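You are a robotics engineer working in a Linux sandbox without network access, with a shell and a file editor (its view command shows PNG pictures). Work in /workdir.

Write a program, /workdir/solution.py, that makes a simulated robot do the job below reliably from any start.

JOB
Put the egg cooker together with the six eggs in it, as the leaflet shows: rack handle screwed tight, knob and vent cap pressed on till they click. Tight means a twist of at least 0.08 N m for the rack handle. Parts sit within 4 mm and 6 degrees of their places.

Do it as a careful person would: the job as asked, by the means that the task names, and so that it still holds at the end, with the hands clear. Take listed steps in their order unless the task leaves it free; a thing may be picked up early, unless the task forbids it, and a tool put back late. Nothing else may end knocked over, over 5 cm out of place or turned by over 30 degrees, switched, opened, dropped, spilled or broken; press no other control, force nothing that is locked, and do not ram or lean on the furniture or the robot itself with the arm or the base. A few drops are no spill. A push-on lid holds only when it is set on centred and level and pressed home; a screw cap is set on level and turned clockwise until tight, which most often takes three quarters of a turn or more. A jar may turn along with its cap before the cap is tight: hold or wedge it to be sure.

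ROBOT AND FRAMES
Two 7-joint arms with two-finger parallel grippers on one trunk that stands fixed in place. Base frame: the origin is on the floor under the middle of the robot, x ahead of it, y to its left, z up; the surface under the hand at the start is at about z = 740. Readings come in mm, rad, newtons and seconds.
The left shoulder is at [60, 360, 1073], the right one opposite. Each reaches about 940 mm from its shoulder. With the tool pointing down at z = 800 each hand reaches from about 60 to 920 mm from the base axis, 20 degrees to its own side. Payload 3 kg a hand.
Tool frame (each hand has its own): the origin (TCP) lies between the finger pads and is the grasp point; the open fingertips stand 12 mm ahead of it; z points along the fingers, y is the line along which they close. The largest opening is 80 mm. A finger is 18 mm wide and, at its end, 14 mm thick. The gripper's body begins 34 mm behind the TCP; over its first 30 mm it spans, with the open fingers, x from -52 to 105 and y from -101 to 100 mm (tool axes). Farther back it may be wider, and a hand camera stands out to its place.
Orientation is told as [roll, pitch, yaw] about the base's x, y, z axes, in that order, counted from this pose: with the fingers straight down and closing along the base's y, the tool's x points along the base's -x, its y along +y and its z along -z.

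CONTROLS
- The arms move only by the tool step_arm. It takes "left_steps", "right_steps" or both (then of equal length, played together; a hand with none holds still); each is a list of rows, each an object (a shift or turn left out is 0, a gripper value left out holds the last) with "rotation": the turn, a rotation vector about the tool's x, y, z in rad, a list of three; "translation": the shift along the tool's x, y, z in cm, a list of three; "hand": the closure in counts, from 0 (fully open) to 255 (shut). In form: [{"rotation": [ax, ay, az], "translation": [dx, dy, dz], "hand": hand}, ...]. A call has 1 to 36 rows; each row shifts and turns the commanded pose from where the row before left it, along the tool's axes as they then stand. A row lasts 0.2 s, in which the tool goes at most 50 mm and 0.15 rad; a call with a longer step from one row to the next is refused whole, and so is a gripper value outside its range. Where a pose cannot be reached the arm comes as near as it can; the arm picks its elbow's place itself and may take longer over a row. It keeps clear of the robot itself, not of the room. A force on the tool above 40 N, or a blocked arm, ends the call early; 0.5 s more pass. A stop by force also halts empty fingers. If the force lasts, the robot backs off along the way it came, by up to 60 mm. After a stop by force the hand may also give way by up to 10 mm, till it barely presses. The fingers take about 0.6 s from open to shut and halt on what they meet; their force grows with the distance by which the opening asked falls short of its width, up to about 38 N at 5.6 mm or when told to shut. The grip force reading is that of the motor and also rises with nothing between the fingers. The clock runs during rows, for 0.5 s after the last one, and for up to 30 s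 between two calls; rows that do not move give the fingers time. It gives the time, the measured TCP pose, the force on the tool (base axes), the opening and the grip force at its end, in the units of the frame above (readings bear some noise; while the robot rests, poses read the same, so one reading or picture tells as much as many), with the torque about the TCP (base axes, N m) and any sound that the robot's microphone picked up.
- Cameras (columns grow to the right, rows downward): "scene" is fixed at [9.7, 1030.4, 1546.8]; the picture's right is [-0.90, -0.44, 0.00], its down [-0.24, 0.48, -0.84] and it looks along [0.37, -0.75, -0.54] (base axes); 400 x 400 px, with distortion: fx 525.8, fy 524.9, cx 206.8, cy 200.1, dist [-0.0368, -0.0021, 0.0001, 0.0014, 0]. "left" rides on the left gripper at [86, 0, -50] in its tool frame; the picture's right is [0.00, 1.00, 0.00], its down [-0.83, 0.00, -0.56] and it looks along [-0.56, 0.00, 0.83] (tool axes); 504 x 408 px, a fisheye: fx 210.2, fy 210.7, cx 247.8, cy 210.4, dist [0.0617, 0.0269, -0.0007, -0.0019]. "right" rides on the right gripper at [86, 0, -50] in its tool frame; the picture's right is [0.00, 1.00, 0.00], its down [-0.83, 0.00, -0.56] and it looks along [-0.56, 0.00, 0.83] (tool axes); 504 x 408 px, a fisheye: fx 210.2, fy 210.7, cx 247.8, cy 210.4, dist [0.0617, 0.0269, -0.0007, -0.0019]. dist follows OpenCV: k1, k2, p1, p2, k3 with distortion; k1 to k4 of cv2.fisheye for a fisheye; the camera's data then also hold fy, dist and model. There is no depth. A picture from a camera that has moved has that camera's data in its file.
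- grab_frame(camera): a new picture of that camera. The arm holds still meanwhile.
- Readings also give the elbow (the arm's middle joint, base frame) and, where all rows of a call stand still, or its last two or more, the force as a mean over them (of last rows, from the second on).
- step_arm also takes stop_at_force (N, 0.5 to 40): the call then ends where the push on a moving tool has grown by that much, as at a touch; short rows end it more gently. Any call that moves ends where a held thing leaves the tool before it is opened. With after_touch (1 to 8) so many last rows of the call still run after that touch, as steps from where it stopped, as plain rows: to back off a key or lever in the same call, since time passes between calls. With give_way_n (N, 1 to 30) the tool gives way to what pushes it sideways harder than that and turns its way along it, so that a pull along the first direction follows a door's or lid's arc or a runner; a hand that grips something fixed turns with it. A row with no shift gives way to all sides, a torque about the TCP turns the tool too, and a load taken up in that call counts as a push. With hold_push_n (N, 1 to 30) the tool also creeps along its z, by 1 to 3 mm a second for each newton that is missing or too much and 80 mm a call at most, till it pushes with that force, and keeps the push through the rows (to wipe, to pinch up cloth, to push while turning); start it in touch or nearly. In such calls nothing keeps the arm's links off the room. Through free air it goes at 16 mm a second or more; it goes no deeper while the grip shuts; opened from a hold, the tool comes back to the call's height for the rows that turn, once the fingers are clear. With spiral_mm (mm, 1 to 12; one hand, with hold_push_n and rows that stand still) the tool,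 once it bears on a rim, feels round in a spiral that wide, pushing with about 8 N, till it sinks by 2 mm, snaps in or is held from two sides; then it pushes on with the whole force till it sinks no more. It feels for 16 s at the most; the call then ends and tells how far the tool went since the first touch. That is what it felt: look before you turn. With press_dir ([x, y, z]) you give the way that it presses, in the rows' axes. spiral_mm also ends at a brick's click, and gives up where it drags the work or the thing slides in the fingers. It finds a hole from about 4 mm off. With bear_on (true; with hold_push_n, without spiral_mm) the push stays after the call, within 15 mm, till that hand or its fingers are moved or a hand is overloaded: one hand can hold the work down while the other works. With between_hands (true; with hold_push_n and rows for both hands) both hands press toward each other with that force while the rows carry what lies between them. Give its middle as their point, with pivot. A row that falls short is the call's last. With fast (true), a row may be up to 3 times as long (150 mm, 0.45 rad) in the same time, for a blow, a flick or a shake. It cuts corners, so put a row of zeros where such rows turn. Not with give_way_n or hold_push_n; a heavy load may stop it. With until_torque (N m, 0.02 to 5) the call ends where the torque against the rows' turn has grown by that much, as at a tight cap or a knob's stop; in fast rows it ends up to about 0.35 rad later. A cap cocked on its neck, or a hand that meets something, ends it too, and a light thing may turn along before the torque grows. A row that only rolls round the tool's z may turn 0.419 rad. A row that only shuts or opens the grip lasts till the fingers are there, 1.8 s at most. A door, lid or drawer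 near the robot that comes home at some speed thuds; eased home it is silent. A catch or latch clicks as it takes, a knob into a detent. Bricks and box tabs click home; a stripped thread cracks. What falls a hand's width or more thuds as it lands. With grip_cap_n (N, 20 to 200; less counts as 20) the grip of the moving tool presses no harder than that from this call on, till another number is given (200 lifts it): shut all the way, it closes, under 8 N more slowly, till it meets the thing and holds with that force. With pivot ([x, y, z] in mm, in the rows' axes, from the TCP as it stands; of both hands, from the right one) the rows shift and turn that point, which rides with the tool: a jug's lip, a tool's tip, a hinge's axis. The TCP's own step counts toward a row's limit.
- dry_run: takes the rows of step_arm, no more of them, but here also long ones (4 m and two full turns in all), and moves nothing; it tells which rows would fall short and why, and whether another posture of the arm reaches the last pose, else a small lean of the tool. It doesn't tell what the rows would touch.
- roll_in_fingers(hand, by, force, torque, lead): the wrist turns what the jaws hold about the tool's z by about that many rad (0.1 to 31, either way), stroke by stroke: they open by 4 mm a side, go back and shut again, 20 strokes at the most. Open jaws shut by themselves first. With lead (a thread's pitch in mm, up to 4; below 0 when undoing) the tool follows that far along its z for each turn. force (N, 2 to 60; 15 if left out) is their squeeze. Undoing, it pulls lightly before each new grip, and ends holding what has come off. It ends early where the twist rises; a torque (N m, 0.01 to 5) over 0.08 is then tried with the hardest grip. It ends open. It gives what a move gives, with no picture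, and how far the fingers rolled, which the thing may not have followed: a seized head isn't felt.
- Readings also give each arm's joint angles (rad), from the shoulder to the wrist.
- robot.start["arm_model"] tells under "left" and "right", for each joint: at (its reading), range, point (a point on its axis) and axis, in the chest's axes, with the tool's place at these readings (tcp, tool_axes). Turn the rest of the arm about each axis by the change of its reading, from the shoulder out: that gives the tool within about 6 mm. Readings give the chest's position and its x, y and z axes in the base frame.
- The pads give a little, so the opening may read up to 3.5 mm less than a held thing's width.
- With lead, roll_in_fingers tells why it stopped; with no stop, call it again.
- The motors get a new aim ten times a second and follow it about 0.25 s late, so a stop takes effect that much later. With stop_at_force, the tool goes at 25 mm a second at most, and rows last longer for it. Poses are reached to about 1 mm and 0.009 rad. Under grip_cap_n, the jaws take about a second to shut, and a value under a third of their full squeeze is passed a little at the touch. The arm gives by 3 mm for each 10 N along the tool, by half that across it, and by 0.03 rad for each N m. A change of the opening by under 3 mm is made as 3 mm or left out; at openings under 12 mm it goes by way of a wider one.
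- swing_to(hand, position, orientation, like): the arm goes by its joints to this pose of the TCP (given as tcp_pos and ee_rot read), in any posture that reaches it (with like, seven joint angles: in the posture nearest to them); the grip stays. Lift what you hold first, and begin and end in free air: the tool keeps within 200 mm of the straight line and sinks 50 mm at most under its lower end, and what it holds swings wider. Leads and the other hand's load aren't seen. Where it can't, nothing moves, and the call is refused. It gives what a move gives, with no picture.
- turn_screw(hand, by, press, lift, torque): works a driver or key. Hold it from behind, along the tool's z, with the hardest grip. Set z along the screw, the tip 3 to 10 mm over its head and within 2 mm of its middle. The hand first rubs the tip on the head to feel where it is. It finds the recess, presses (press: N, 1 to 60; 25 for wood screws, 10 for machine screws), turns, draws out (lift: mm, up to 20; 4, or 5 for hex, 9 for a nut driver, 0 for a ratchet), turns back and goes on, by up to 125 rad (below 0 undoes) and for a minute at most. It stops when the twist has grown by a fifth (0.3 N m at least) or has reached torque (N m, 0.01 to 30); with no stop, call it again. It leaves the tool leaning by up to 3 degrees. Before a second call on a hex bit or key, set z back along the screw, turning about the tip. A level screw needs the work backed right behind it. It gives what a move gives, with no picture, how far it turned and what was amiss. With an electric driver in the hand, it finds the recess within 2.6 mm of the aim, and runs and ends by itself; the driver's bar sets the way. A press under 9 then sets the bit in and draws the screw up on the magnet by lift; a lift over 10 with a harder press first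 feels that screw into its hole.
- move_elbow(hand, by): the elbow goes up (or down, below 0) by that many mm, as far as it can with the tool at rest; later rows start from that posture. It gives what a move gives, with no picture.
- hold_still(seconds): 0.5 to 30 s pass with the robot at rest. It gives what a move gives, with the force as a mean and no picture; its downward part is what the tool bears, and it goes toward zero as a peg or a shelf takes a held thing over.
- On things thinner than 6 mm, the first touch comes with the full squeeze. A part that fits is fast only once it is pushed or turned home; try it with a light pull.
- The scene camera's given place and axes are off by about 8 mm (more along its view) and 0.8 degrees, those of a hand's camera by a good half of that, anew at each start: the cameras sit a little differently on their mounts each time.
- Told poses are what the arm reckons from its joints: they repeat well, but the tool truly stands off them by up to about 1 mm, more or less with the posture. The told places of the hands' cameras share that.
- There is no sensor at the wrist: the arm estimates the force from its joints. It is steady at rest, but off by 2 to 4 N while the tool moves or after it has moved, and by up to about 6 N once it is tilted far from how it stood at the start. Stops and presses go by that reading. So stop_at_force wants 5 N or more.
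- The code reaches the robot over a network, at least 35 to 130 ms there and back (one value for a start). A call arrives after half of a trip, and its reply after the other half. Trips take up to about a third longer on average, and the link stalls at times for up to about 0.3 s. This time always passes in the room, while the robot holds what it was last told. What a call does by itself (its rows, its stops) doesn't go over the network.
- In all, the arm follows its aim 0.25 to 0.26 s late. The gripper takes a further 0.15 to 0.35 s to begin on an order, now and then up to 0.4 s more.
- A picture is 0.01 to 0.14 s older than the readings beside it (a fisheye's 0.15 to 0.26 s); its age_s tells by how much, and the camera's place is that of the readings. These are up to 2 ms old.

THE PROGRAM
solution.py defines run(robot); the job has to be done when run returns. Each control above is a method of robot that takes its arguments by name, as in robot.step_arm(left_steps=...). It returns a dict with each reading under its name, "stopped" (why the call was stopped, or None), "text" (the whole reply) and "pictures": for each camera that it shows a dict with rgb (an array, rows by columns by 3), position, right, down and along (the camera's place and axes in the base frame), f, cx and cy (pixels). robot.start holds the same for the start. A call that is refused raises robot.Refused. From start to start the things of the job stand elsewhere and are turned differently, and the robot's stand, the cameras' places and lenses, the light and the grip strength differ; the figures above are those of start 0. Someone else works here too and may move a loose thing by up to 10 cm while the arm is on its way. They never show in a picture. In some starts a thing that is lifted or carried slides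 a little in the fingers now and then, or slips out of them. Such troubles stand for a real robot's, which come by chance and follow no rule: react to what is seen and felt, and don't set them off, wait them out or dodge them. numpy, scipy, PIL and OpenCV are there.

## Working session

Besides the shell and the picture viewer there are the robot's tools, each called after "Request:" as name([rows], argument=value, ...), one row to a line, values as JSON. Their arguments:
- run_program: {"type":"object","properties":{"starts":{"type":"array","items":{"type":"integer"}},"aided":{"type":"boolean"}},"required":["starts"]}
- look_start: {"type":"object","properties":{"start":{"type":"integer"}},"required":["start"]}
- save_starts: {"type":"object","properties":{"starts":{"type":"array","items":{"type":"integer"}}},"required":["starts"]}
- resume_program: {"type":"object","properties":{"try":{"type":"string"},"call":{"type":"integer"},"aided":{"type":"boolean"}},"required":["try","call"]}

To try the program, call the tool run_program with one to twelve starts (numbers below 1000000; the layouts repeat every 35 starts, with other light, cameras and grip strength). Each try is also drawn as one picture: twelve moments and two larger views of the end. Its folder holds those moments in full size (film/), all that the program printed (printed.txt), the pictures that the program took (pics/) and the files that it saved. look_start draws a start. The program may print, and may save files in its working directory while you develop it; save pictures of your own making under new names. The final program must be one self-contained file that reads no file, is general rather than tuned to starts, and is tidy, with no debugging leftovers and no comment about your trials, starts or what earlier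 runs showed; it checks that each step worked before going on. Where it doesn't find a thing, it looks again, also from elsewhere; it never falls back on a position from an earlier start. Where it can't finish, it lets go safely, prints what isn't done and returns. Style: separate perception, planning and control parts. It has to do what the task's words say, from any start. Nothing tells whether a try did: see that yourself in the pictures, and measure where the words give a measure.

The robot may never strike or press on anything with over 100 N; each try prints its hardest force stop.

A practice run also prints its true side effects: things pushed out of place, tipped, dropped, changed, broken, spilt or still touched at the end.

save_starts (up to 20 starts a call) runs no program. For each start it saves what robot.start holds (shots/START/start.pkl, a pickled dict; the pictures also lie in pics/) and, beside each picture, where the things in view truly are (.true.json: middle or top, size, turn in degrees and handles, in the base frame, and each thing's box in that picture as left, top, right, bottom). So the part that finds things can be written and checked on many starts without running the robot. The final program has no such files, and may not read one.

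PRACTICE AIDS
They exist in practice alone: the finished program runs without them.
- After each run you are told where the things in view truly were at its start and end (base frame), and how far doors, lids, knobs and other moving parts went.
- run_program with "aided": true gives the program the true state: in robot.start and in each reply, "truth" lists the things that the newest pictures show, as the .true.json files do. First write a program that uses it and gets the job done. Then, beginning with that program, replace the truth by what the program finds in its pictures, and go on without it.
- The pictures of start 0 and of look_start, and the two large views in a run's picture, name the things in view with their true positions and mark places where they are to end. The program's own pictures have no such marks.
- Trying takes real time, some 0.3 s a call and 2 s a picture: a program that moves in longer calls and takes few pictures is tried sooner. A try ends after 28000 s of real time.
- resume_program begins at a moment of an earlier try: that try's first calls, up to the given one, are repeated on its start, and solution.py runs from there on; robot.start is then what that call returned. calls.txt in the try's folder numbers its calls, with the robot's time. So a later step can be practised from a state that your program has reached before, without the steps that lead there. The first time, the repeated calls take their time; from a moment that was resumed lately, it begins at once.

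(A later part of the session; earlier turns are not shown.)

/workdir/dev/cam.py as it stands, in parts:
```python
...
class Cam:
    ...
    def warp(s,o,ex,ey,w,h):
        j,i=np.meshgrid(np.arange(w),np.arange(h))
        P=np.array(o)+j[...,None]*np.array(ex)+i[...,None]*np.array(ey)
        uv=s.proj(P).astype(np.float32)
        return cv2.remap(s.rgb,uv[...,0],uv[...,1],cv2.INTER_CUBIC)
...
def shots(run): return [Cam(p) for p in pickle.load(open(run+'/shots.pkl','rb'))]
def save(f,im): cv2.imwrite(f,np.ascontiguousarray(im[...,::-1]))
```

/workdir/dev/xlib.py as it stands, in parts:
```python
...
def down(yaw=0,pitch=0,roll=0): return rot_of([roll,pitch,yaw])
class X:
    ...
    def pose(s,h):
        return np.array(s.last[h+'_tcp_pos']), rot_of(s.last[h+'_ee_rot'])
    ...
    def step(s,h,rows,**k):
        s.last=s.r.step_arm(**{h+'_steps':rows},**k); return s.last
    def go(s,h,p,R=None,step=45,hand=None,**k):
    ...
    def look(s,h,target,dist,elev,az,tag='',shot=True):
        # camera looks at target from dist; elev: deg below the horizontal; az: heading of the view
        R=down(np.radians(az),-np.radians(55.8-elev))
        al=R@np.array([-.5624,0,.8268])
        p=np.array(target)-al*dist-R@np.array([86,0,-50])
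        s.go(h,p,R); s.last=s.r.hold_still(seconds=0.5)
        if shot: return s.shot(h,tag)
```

```bash
cd /workdir; d=$(ls -d runs/* | tail -1); grep -v '^left_\|^right_\|^chest' $d/log.txt | cut -c1-900 | head -70
```

```text
go left [ 450  400 1100] err [-0.2  0.5  0.8] 0.004 F [0.3, -2.0, -0.8] None t 1.5
go right [ 450 -150  950] err [-0.4  0.8  0.2] 0.003 F [-1.9, -0.3, 0.2] None t 2.9
a [449.6, -149.2, 950.2] [-0.002, 0.002, -0.002] [-1.9, -0.3, 0.2] 80.2 2.9 None
hold [449.9, -149.3, 950.3] [0.0, 0.0, 0.0] [-1.7, -0.3, 0.3] 80.2 4.4 None
time_s: 4.4
zero [449.9, -149.3, 950.3] [0.0, 0.0, 0.0] [-1.8, -0.5, 0.0] 80.2 5.2 None
zero [449.9, -149.3, 950.3] [0.0, 0.0, 0.0] [-1.8, -0.5, 0.0] 80.2 5.9 None
zero [449.9, -149.3, 950.3] [0.0, 0.0, 0.0] [-1.7, -0.4, 0.0] 80.2 6.7 None
zero [449.9, -149.3, 950.3] [0.0, 0.0, 0.0] [-1.8, -0.3, 0.0] 80.2 7.4 None
x-.3 [449.9, -149.3, 950.3] [0.0, 0.0, 0.0] [-1.8, -0.3, 0.0] 80.2 8.2 None
x-.3 [449.9, -149.3, 950.3] [0.0, 0.0, 0.0] [-1.9, -0.4, 0.0] 80.2 8.9 None
x-.3 [449.1, -150.0, 950.0] [0.0, 0.0, 0.0] [-1.1, 0.4, -0.1] 80.2 9.7 None
x-.3 [449.2, -149.9, 950.1] [0.0, 0.0, 0.0] [-1.4, 0.3, 0.0] 80.2 10.4 None
x-.3 [449.2, -149.9, 950.1] [0.0, 0.0, 0.0] [-1.1, 0.0, 0.0] 80.2 11.2 None
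y+1 [448.5, -148.9, 950.2] [0.0, 0.0, 0.0] [-1.5, 0.5, 0.4] 80.2 11.9 None
y+1 [449.1, -147.5, 950.2] [0.0, 0.0, 0.0] [-1.2, 0.2, 0.1] 80.2 12.7 None
y+1 [448.6, -146.8, 950.0] [0.0, 0.0, 0.0] [-1.4, 0.4, -0.3] 80.2 13.4 None
y+1 [449.2, -145.3, 950.3] [0.0, 0.0, 0.0] [-1.1, 0.3, -0.4] 80.2 14.2 None
rz [449.1, -145.4, 950.2] [0.0, 0.0, 0.0] [-1.2, 0.1, -0.6] 80.2 14.9 None
rz [449.1, -145.4, 950.2] [0.0, 0.0, -0.009] [-1.0, 0.3, -0.7] 80.2 15.7 None
rz [449.1, -145.4, 950.2] [0.0, 0.0, -0.009] [-0.9, 0.0, -0.6] 80.2 16.4 None
rz [449.1, -145.4, 950.2] [0.0, 0.0, -0.017] [-1.1, 0.3, -0.4] 80.2 17.2 None
z-10 [448.6, -145.7, 939.6] [0.0, 0.0, -0.017] [-1.4, -0.9, 0.1] 80.2 17.9 None
z-10 [448.6, -145.6, 929.5] [0.0, 0.0, -0.017] [-0.3, -0.5, -1.1] 80.2 18.8 None
z-10 [448.7, -145.5, 919.8] [0.0, 0.0, -0.019] [-0.3, -1.0, 1.4] 80.2 19.6 None
z-10 [448.8, -145.4, 909.3] [0.0, 0.0, -0.018] [-0.5, -0.9, 0.9] 80.2 20.3 None
go right [ 450 -150  950] err [ 0.  -0.1 -0.7] 0.0 F [-1.2, 0.8, -0.5] None t 21.1
go right [ 450 -150  950] err [-0.1  0.   0.7] 0.002 F [-0.8, 0.1, 0.2] None t 21.8
go right [ 450 -150  950] err [-0.2  0.   0.6] 0.002 F [-0.8, 0.4, 0.1] None t 22.6
go right [ 450 -150  950] err [-0.2 -0.3 -0.6] 0.007 F [-0.7, 0.4, 0.6] None t 23.3
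hand 128 [449.9, -150.3, 949.4] [0.0, 0.0, 0.007] [-0.5, 0.6, 1.0] 39.9 24.4 None
hand 255 [449.9, -150.3, 949.4] [0.0, 0.0, 0.007] [-0.3, 0.6, 0.8] 0.0 25.7 None
hand 200 [449.9, -150.3, 949.4] [0.0, 0.0, 0.007] [-0.5, 0.5, 0.5] 17.1 26.9 None
hand 190 [449.9, -150.3, 949.4] [0.0, 0.0, 0.007] [-0.6, 0.6, 0.7] 20.1 28.1 None
hand 185 [449.9, -150.3, 949.4] [0.0, 0.0, 0.007] [-0.5, 0.6, 0.6] 23.2 29.4 None
hand 0 [449.9, -150.3, 949.4] [0.0, 0.0, 0.007] [-0.6, 0.4, 0.6] 80.2 30.9 None
{'stopped': None, 'text': 'right hand would fall short: row 1 (row 1: the arm is stretched; short by 66.0 mm and 0.0 rad; no clear posture reaches the last pose from here)', 'right hand would fall short': 'row 1 (row 1: the arm is stretched; short by 66.0 mm and 0.0 rad; no clear posture reaches the last pose from here)', 'truth': [{'name': 'egg cooker base', 'centre': [447.0, -60.0, 768.0], 'size': [208.0, 219.0, 56.0], 'yaw': -90.0, 'tilt': 0, 'foot_top_z': [740.0, 796.0]}, {'name': 'egg rack', 'centre': [400.0, 242.0, 765.0], 'size': [184.0, 130.0, 51.0], 'yaw': -32.0, 'tilt': 0, 'foot_top_z': [740.0, 791.0]}, {'name': 'fresh egg', 'centre': [523.0, -288.0, 768.0], 'size': [43.0, 43.0, 56.0], 'yaw': -126.0, 'tilt': 0, 'foot_top_z': [740.0, 796.0]}, {'name': 'fresh egg', 'centre': [440.0, -270.0, 772.0], 'size': [43.0, 43.0, 56.0], 'yaw': -90.0, 'tilt': 0, 'foot_top_z': [744.0, 800.0]}
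every row is in reach
right hand would fall short: row 3, 4, 5 (row 3: joint 2, 7 at its end (1 is at the shoulder); short by 1.0 mm and 0.506 rad; another posture of the arm reaches the last pose)
go right [486.1 -60.  901.7] err [0.1 0.2 0.9] 0.002 F [-1.9, 1.8, -0.2] None t 32.6
go right [450.  -54.8 898.9] err [0.6 0.7 0.1] 0.005 F [-0.4, -0.1, -0.3] None t 35.9
go right [ 447.  -139.9  913.1] err [-0.2  0.3 -0.6] 0.004 F [-1.0, 0.8, 0.1] None t 38.7
go right [458.5 -73.8 907. ] err [-0.   0.1  0. ] 0.004 F [-1.5, 0.4, 0.6] None t 41.7
go right [ 395.9 -111.1  906.6] err [-0.6  0.1  0.1] 0.003 F [-1.4, 0.0, -0.2] None t 45.7
go right [403.3 -16.3 912.5] err [ 0.3  0.5 -0.5] 0.009 F [-2.1, -1.3, -0.4] None t 49.7
go right [445.7 -52.4 908.1] err [0.  0.1 0.7] 0.011 F [-0.8, -0.6, -0.6] None t 52.4
go right [ 420 -200  930] err [-0.2 -0.3  0.2] 0.003 F [-1.9, 0.1, -1.4] None t 56.4
go right [ 450.8 -200.   836.8] err [-0.7  1.1 -0.5] 0.006 F [-0.4, 1.5, 0.1] None t 58.0
go right [ 404.2 -233.   869.2] err [0.9 0.6 0.7] 0.003 F [-1.3, 0.6, -0.6] None t 62.1
go right [ 403.6 -182.4  864.1] err [-0.3  0.4 -0. ] 0.006 F [-2.0, 0.0, -0.6] None t 67.5
go right [ 337.2 -200.   856.3] err [-0.2 -0.5 -0.3] 0.012 F [-1.6, -1.7, 0.3] None t 71.5
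go right [ 520 -300  950] err [-0.6  0.   0.7] 0.005 F [-3.0, 0.9, -0.6] None t 74.4
go right [ 715.1 -305.   881.7] err [-0.  -0.8  0.3] 0.002 F [-1.0, 1.6, -2.0] None t 76.2
go right [ 638.  -240.9  892.3] err [ 0.1 -0.1  0.4] 0.007 F [-1.8, -0.4, -0.5] None t 80.1
go right [ 638.  -369.1  892.3] err [ 0.1 -0.2  0.4] 0.009 F [-2.1, -0.7, -0.2] None t 84.8
go right [ 588.8 -305.   881.1] err [-0.  -0.4 -0.4] 0.01 F [-1.0, -0.9, -0.9] None t 88.0
go right [ 620 -100  950] err [-0.7  0.5 -1.2] 0.011 F [-2.3, 1.1, -0.6] None t 91.0
go right [683.3 -70.  844. ] err [0.1 0.7 0.3] 0.006 F [-0.3, 1.3, 0.1] None t 92.3
go right [ 631.2 -119.8  857.7] err [ 0.1  0.2 -0.2] 0.005 F [-1.6, 0.6, 0.6] None t 95.8
go right [595.9 -33.  857.3] err [-0.1 -0.3  0.2] 0.005 F [-1.2, -1.3, -0.5] None t 99.8
go right [ 450 -400 1100] err [0.3 0.6 0.9] 0.006 F [-1.7, 0.1, 0.1] None t 103.7
go left [450 250 950] err [ 0.3  0.4 -0.1] 0.002 F [-1.0, -1.1, 1.8] None t 105.2
go left [440.1 242.  851.7] err [-0.4 -0.7  0.6] 0.004 F [0.7, -1.4, -1.0] None t 106.8
go left [400. 245. 861.] err [ 0.6 -0.3 -0.8] 0.008 F [-0.9, -1.2, -0.8] None t 110.9
go left [426.7 273.8 860.9] err [-0.1 -0.1 -0.1] 0.009 F [-2.0, -2.0, 0.4] None t 113.7
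go left [375.3 199.3 857. ] err [ 0.3 -0.6 -0.3] 0.007 F [-0.7, 0.5, 0.2] None t 121.9
go left [323.1 242.  847.4] err [ 50.8 -41.6   8.8] 1.042 F [-0.9, 0.0, 1.2] None t 124.1
go left [ 550  250 1030] err [-175.3  -49.2 -172.6] 1.078 F [-1.5, 0.2, 0.8] None t 126.0
go left [648.1 204.  938.9] err [-272.3   -4.3  -81.4] 2.451 F [-1.1, 0.2, 0.5] None t 126.7
go left [628.1 317.4 928.2] err [-250.8 -117.1  -70.7] 2.424 F [-2.0, -0.4, 0.1] None t 128.6
```

```bash
cd /workdir; d=$(ls -d runs/* | tail -1); tail -13 $d/log.txt | cut -c1-200; cat > dev/sh.py <<'E'
import sys; sys.path.insert(0,'/workdir/dev')
from cam import *
# sh.py run scale cols idx-range [crop]
run,s,cols=sys.argv[1],float(sys.argv[2]),int(sys.argv[3])
C=shots(run); idx=eval('['+sys.argv[4]+']'); idx=[j for i in idx for j in (i if isinstance(i,range) else [i])]
cr=list(map(int,sys.argv[5].split(','))) if len(sys.argv)>5 else [0,0,504,408]
ims=[]
for i in idx:
    c=C[i]; im=np.zeros((408,504,3),np.uint8); im[:c.rgb.shape[0],:c.rgb.shape[1]]=c.rgb
    im=cv2.resize(im[cr[1]:cr[3],cr[0]:cr[2]].copy(),None,fx=s,fy=s,interpolation=cv2.INTER_CUBIC if s>1 else cv2.INTER_AREA); cv2.putText(im,'%d %s'%(i,c.p['tag']),(5,16),0,.5,(255,255,0),1); ims.append(im)
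while len(ims)%cols: ims.append(ims[0]*0)
save('/workdir/v/a.png',np.vstack([np.hstack(ims[i:i+cols]) for i in range(0,len(ims),cols)]))
print(len(C))
E
python3 dev/sh.py $d 0.8 6 "range(0,36)" 50,20,450,360
```

```text
go left [ 550  250 1030] err [-175.3  -49.2 -172.6] 1.078 F [-1.5, 0.2, 0.8] None t 126.0
go left [648.1 204.  938.9] err [-272.3   -4.3  -81.4] 2.451 F [-1.1, 0.2, 0.5] None t 126.7
go left [628.1 317.4 928.2] err [-250.8 -117.1  -70.7] 2.424 F [-2.0, -0.4, 0.1] None t 128.6
go left [512.9 210.  910.4] err [-134.6  -10.3  -52.9] 1.076 F [-1.6, 0.0, -0.3] None t 130.4
go left [616.4 173.5 938.4] err [-227.8   23.1  -78.8] 0.262 F [-0.9, -0.6, 0.7] None t 133.2
go left [ 550  150 1050] err [-159.3   46.2 -187.1] 1.105 F [-1.6, -0.6, -0.6] None t 135.3
go right [ 550.   -45.8 1150.2] err [ 0.8 -0.3  2.1] 0.002 F [-0.3, 0.8, 0.2] None t 138.6
go left [ 550  150 1050] err [-158.    45.7 -187.1] 1.86 F [-2.4, -0.5, 0.3] None t 140.4
go left [ 550  150 1050] err [-157.8   44.9 -186. ] 2.631 F [-2.0, 0.1, 0.6] None t 142.3
go left [ 550  150 1050] err [0.9 0.7 0.1] 0.01 F [-1.9, -1.9, 0.1] None t 148.2
go left [ 550  150 1050] err [-0.3  0.1 -0.1] 0.006 F [-0.6, 0.6, -0.2] None t 151.1
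go left [ 550  150 1050] err [ 0.2  0.3 -0.5] 0.005 F [-0.3, -1.2, -0.3] None t 155.1
go left [ 550  150 1050] err [ 0.1  0.  -0.6] 0.003 F [-1.1, -0.5, 0.4] None t 159.2
36
```

View /workdir/v/a.png

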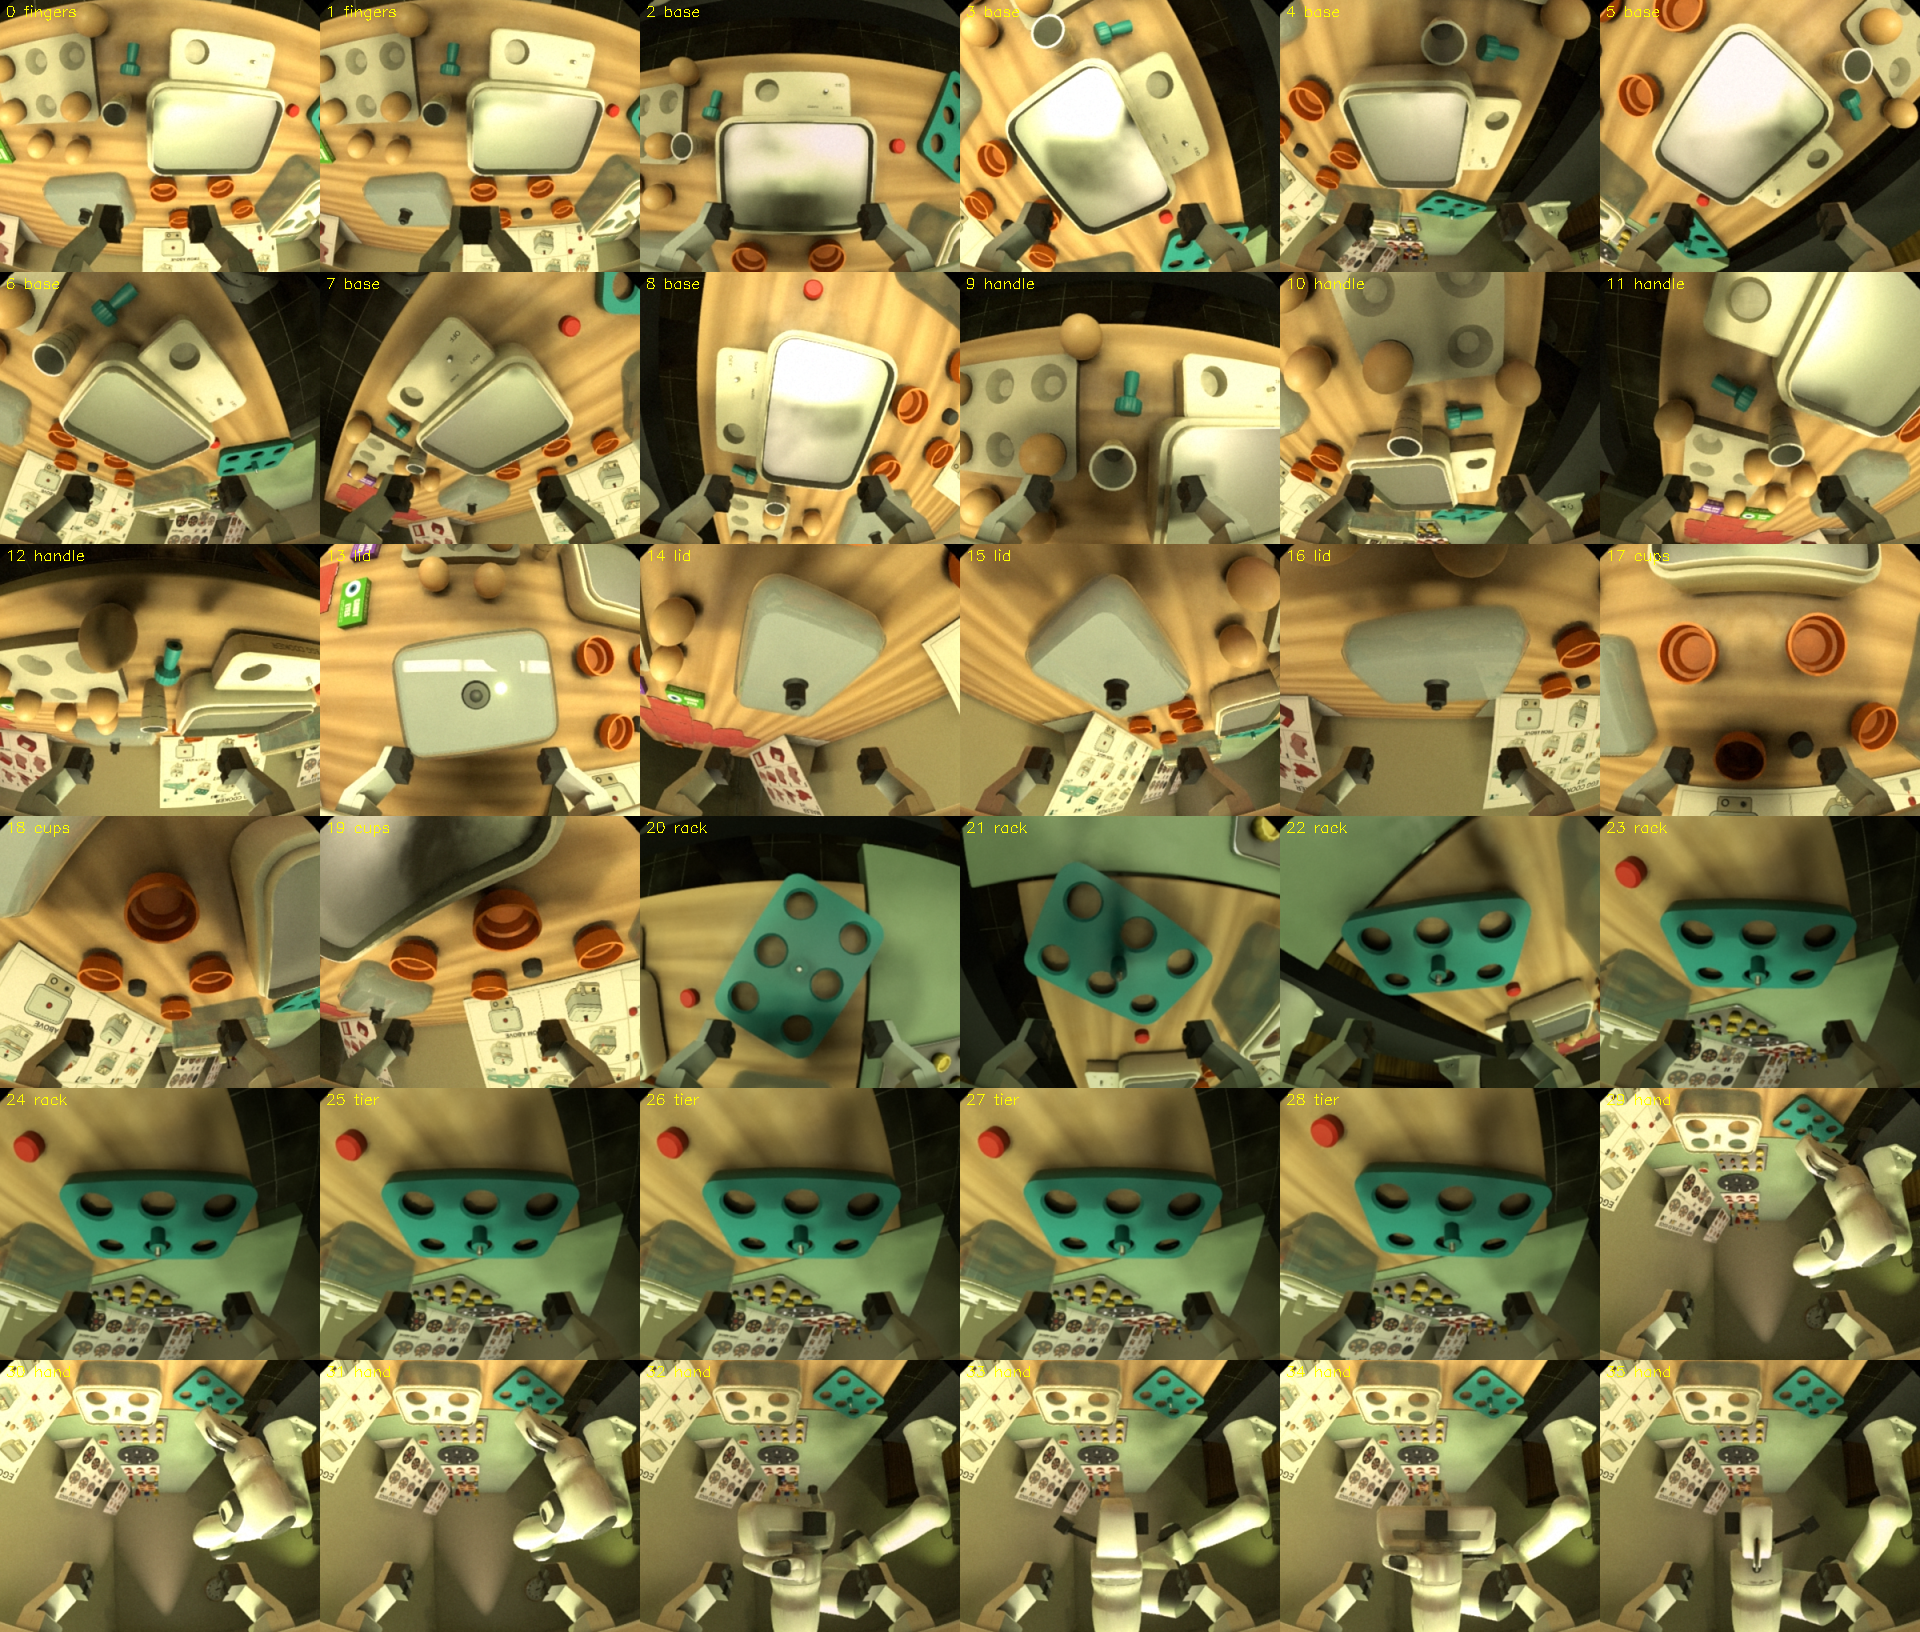

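```bash
cd /workdir; cat > dev/t.py <<'E'
import sys; sys.path.insert(0,'dev')
from cam import *
C=shots('runs/005_start0')
ims=[]
for i,ax in ((33,0),(35,0),(32,1),(34,1)):
    c=C[i]; p,R=c.p['other']; s=0.3
    ex=R[:,ax]; ey=R[:,2]
    im=c.warp(p-ex*130-ey*150,ex*s,ey*s,int(260/s),int(180/s))
    im=np.clip(255*(im/255.)**0.7,0,255).astype(np.uint8)
    for v in range(-120,131,20):
        u=int((v+130)/s); cv2.line(im,(u,0),(u,12),(255,255,0),1); cv2.putText(im,str(v),(u-12,24),0,.4,(255,255,0),1)
        for w in range(-140,31,20): cv2.circle(im,(u,int((w+150)/s)),1,(255,0,0),-1)
    for w in range(-140,31,20): cv2.putText(im,str(w),(0,int((w+150)/s)+4),0,.4,(255,255,0),1)
    ims.append(im); print(R.T@(c.pos-p))
save('v/a.png',np.vstack([np.hstack(ims[:2]),np.hstack(ims[2:])]))
E
python3 dev/t.py
```

```text
[ 1.41137473e-01  2.90863286e+02 -6.87817472e+01]
[  -1.60759296 -290.05931996  -69.07717822]
[-206.47878764  205.85971511  -65.62696053]
[-290.09236689    1.1017808   -68.97292767]
```

View /workdir/v/a.png

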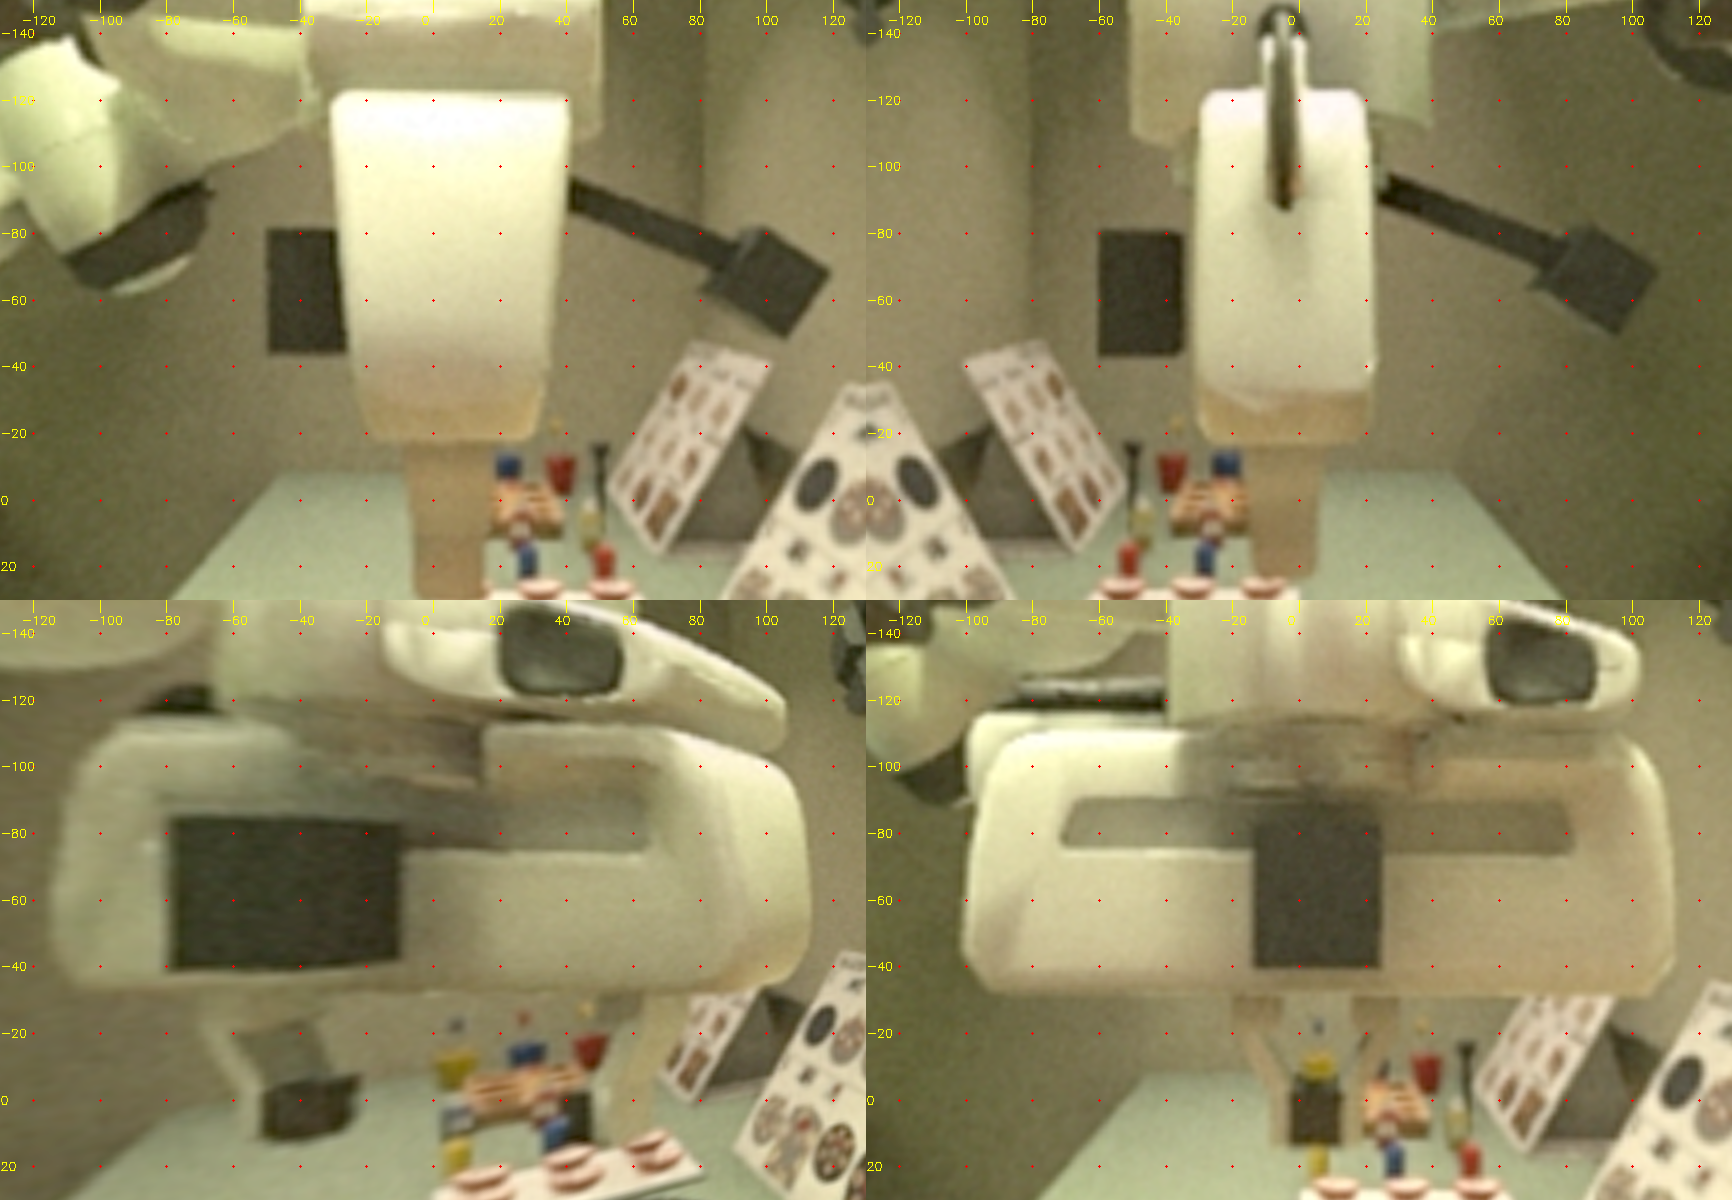

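```bash
cd /workdir; awk '$2>112 && $2<127' runs/005_start0/calls.txt; cat > dev/e1.py <<'E'
def run(robot):
    x=X(robot)
    def pr(tag,h='left'): print(tag,x.last[h+'_tcp_pos'],x.last[h+'_ee_rot'],x.last[h+'_joint angles'],x.last[h+'_elbow'],x.last['stopped'],[(k,v) for k,v in x.last.items() if k not in ('text','truth','pictures','stopped','time_s','arm_model') and not k.startswith(('left_','right_','chest'))])
    x.last=robot.hold_still(seconds=0.5)
    pr('start')
    x.look('left',[400,242,770],180,35,60,shot=False); pr('a')
    p0,Ra=x.pose('left')
    rows=x.rows(p0,Ra,np.array([550,250,1030]),down())
    print(robot.dry_run(left_steps=rows)['text'])
    x.step('left',rows); pr('b')
    x.last=robot.swing_to(hand='left',position=[550,250,1030],orientation=[0,0,0],like=[0.2,-0.2,0.15,2.3,0,1.1,0.3]); pr('swing'); print(x.last['time_s'])
    for yaw in (30,60,80,95,0,-90,-170,-200,-90,0):
        x.go('left',[400,250,900],down(np.radians(yaw))); pr(yaw)
    for p in ([300,250,900],[300,0,900],[500,-100,900],[750,0,900],[750,300,900],[500,250,1000]):
        x.go('left',p,down()); pr(p)
E
cat dev/xlib.py dev/e1.py > solution.py
```

```text
105 113.7 s step_arm
106 114.8 s hold_still
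107 114.8 s grab_frame
108 121.9 s step_arm
109 123.0 s hold_still
110 123.0 s grab_frame
111 124.1 s step_arm
112 125.2 s hold_still
113 125.2 s grab_frame
114 126.0 s step_arm
115 126.7 s step_arm
```

Request:
resume_program(try="005_start0", call=107)

```text
start 0: the program ran to its end; ended at 164 s after 22 calls; force stops 0; side effects: none; picture: runs/006_start0/film.png
truly, at the start (base frame, mm): egg cooker base middle [447.0, -60.0, 768.0], turned -90.0 degrees; egg rack middle [400.0, 242.0, 765.0], turned -32.0 degrees; fresh egg middle [523.0, -288.0, 768.0], turned -126.0 degrees; fresh egg middle [440.0, -270.0, 772.0], turned -90.0 degrees; fresh egg middle [325.0, -234.0, 768.0], turned 74.0 degrees; fresh egg middle [510.0, -363.0, 768.0], turned -99.0 degrees; fresh egg middle [368.0, -394.0, 772.0], turned -90.0 degrees; fresh egg middle [440.0, -394.0, 772.0], turned -90.0 degrees; upper tier middle [647.0, 210.0, 799.0], turned 172.0 degrees; poaching cup middle [699.0, 73.0, 756.0], turned 172.0 degrees; poaching cup middle [611.0, -12.0, 756.0], turned -67.0 degrees; poaching cup middle [619.0, -133.0, 756.0], turned -97.0 degrees; poaching cup middle [731.0, -86.0, 756.0], turned 23.0 degrees; cooker lid middle [675.0, -305.0, 778.0], turned -81.0 degrees; water beaker middle [441.0, -202.0, 773.0], turned -85.0 degrees; rack handle middle [379.0, -185.0, 752.0], turned 109.0 degrees
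truly, at the end (base frame, mm): egg cooker base middle [447.0, -60.0, 768.0], turned -90.0 degrees; egg rack middle [400.0, 242.0, 765.0], turned -32.0 degrees; fresh egg middle [523.0, -288.0, 768.0], turned -126.0 degrees; fresh egg middle [440.0, -270.0, 772.0], turned -90.0 degrees; fresh egg middle [325.0, -234.0, 768.0], turned 74.0 degrees; fresh egg middle [510.0, -363.0, 768.0], turned -99.0 degrees; fresh egg middle [368.0, -394.0, 772.0], turned -90.0 degrees; fresh egg middle [440.0, -394.0, 772.0], turned -90.0 degrees; upper tier middle [647.0, 210.0, 799.0], turned 172.0 degrees; poaching cup middle [699.0, 73.0, 756.0], turned 172.0 degrees; poaching cup middle [611.0, -12.0, 756.0], turned -67.0 degrees; poaching cup middle [619.0, -133.0, 756.0], turned -97.0 degrees; poaching cup middle [731.0, -86.0, 756.0], turned 23.0 degrees; cooker lid middle [675.0, -305.0, 778.0], turned -81.0 degrees; water beaker middle [441.0, -202.0, 773.0], turned -85.0 degrees; rack handle middle [379.0, -185.0, 752.0], turned 109.0 degrees
ow a turn about the tool's z of", [6.283, -0.873])]
0 [400.1, 250.1, 900.2] [-0.003, 0.003, -0.012] [0.208, -0.234, 0.117, 2.854, 0.065, 0.524, 0.253] [64.0, 349.0, 1399.0] None [("left joints allow a turn about the tool's z of", [4.712, -1.92])]
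-90 [399.8, 250.1, 900.1] [0.002, 0.003, -1.569] [0.414, -0.236, -0.112, 2.855, -0.059, 0.52, -1.213] [69.0, 365.9, 1398.9] None [("left joints allow a turn about the tool's z of", [3.142, -3.491])]
-170 [399.9, 250.2, 899.8] [-0.002, 0.0, -2.967] [0.607, -0.243, -0.33, 2.854, -0.159, 0.525, -2.541] [75.1, 382.0, 1398.1] None [("left joints allow a turn about the tool's z of", [1.745, -4.887])]
-200 [399.8, 250.1, 900.5] [-0.002, 0.002, 2.791] [0.682, -0.253, -0.414, 2.854, -0.204, 0.529, -3.037] [76.0, 390.1, 1398.0] None [("left joints allow a turn about the tool's z of", [1.222, -5.411])]
-90 [400.2, 250.3, 900.9] [-0.005, -0.005, -1.566] [0.412, -0.236, -0.112, 2.854, -0.038, 0.525, -1.23] [69.1, 366.1, 1398.9] None [("left joints allow a turn about the tool's z of", [3.142, -3.491])]
0 [400.6, 250.2, 899.2] [-0.002, -0.003, 0.004] [0.188, -0.234, 0.138, 2.857, 0.065, 0.511, 0.269] [63.9, 348.0, 1398.9] None [("left joints allow a turn about the tool's z of", [4.712, -1.92])]
[300, 250, 900] [300.3, 250.6, 900.2] [0.007, -0.003, -0.001] [-0.468, -1.164, 1.269, 3.033, 1.222, 1.194, -0.356] [-155.0, 163.0, 1220.9] None [("left joints allow a turn about the tool's z of", [3.142, -2.443])]
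[300, 0, 900] [298.2, -0.5, 900.1] [0.005, 0.003, 0.002] [-0.534, -1.14, 1.539, 2.503, 1.276, 1.251, 0.15] [-143.9, 142.9, 1207.9] None [("left joints allow a turn about the tool's z of", [4.538, -0.698])]
[500, -100, 900] [500.0, -100.7, 901.0] [-0.003, 0.003, 0.0] [-1.279, -1.192, 1.756, 1.784, 1.234, 1.325, 0.155] [52.1, 50.1, 1175.9] None [("left joints allow a turn about the tool's z of", [4.189, -1.92])]
[750, 0, 900] [752.1, -0.0, 899.8] [-0.007, 0.0, 0.002] [-2.126, -1.335, 1.892, 0.953, 1.197, 1.454, 0.122] [292.1, 134.9, 1121.0] None [("left joints allow a turn about the tool's z of", [3.84, -1.92])]
[750, 300, 900] [750.5, 300.0, 901.3] [-0.005, -0.004, -0.005] [-2.171, -1.225, 1.813, 1.531, 1.215, 1.358, -0.483] [298.0, 154.0, 1161.0] None [("left joints allow a turn about the tool's z of", [3.491, -2.443])]
[500, 250, 1000] [500.9, 250.1, 998.9] [0.004, -0.005, -0.004] [-1.272, -1.136, 1.316, 2.384, 1.093, 1.415, -0.538] [55.0, 71.2, 1224.9] None [("left joints allow a turn about the tool's z of", [3.665, -2.618])]
```

```bash
cd /workdir; head -12 runs/006_start0/printed.txt | cut -c1-420
```

```text
start [427.0, 273.8, 861.2] [0.004, -0.272, -2.274] [0.229, -0.002, -0.051, 2.697, 0.414, 0.623, -2.452] [141.0, 345.1, 1389.2] None []
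a [375.3, 198.8, 856.7] [0.003, -0.363, 1.047] [-1.124, 0.862, 1.597, 2.728, -1.426, 1.257, -3.641] [238.2, 538.9, 1280.1] None []
left hand would fall short: row 1, 2, 3, 4, 5, 6, 7, 8 (row 1: joint 7 at its end (1 is at the shoulder); short by 29.0 mm and 0.122 rad; another posture of the arm reaches the last pose)
b [376.6, 198.8, 859.1] [0.007, -0.356, 1.037] [-1.124, 1.103, 1.597, 2.719, -1.52, 1.47, -3.644] [255.8, 578.0, 1217.1] None [('left hand out of reach, approached as far as the arm can', 'row 1 (row 1: joint 7 at its end (1 is at the shoulder); short by 29.0 mm and 0.122 rad)'), ("left joints allow a turn about the tool's z of", [0.0, -5.76])]
swing [550.4, 250.2, 1030.1] [-0.004, 0.0, 0.0] [0.122, -0.087, 0.096, 2.283, 0.014, 0.944, 0.211] [113.0, 346.1, 1394.9] None []
131.4
30 [398.7, 250.6, 899.9] [0.0, -0.005, 0.526] [0.134, -0.243, 0.202, 2.861, 0.089, 0.518, 0.778] [60.0, 343.0, 1398.9] None [("left joints allow a turn about the tool's z of", [5.236, -1.396])]
60 [401.1, 250.2, 900.1] [0.005, 0.001, 1.049] [0.058, -0.237, 0.283, 2.848, 0.131, 0.531, 1.267] [60.9, 336.8, 1399.0] None [("left joints allow a turn about the tool's z of", [5.76, -0.873])]
80 [399.9, 249.8, 900.0] [0.0, -0.002, 1.393] [0.01, -0.244, 0.34, 2.854, 0.157, 0.525, 1.597] [59.1, 332.1, 1398.0] None [("left joints allow a turn about the tool's z of", [6.109, -0.524])]
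95 [399.7, 249.4, 899.8] [-0.002, 0.003, 1.663] [-0.026, -0.248, 0.38, 2.855, 0.188, 0.524, 1.845] [57.0, 329.0, 1398.0] None [("left joints allow a turn about the tool's z of", [6.283, -0.873])]
0 [400.1, 250.1, 900.2] [-0.003, 0.003, -0.012] [0.208, -0.234, 0.117, 2.854, 0.065, 0.524, 0.253] [64.0, 349.0, 1399.0] None [("left joints allow a turn about the tool's z of", [4.712, -1.92])]
-90 [399.8, 250.1, 900.1] [0.002, 0.003, -1.569] [0.414, -0.236, -0.112, 2.855, -0.059, 0.52, -1.213] [69.0, 365.9, 1398.9] None [("left joints allow a turn about the tool's z of", [3.142, -3.491])]
```

```bash
cd /workdir; cat > dev/t.py <<'E'
import sys; sys.path.insert(0,'dev')
from cam import *
A=shots('runs/004_start0'); B=shots('runs/005_start0')
def side(c,p,half=35,zr=(-10,70),s=0.16):
    # vertical plane through p facing the camera
    d=np.array(p)-c.pos; d[2]=0; d/=np.linalg.norm(d); ex=np.cross(d,[0,0,1.])
    im=c.warp(np.array(p)-ex*half+[0,0,zr[1]],ex*s,[0,0,-s],int(2*half/s),int((zr[1]-zr[0])/s))
    im=np.clip(255*(im/255.)**0.6,0,255).astype(np.uint8)
    for v in range(-30,31,10):
        for w in range(zr[0],zr[1],10): cv2.circle(im,(int((v+half)/s),int((zr[1]-w)/s)),1,(255,0,255),-1)
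    for w in range(zr[0],zr[1],10): cv2.putText(im,str(int(w+p[2]-740)),(0,int((zr[1]-w)/s)+4),0,.4,(255,255,0),1)
    return im
ims=[side(B[16],[675,-305,770]),side(B[23],[400,242,740]),side(B[12],[441,-202,740]),side(B[12],[523,-288,740]),
side(B[19],[731,-86,740]),side(B[19],[726,-15,740]),side(B[22],[439,102,740]),side(A[14],[647,210,800])]
save('v/a.png',np.vstack([np.hstack(ims[:4]),np.hstack(ims[4:])]))
E
python3 dev/t.py; cp v/a.png v/b.png; python3 dev/sh.py runs/005_start0 2.6 2 "2,6,4,8" 110,80,420,330
```

```text
36
```

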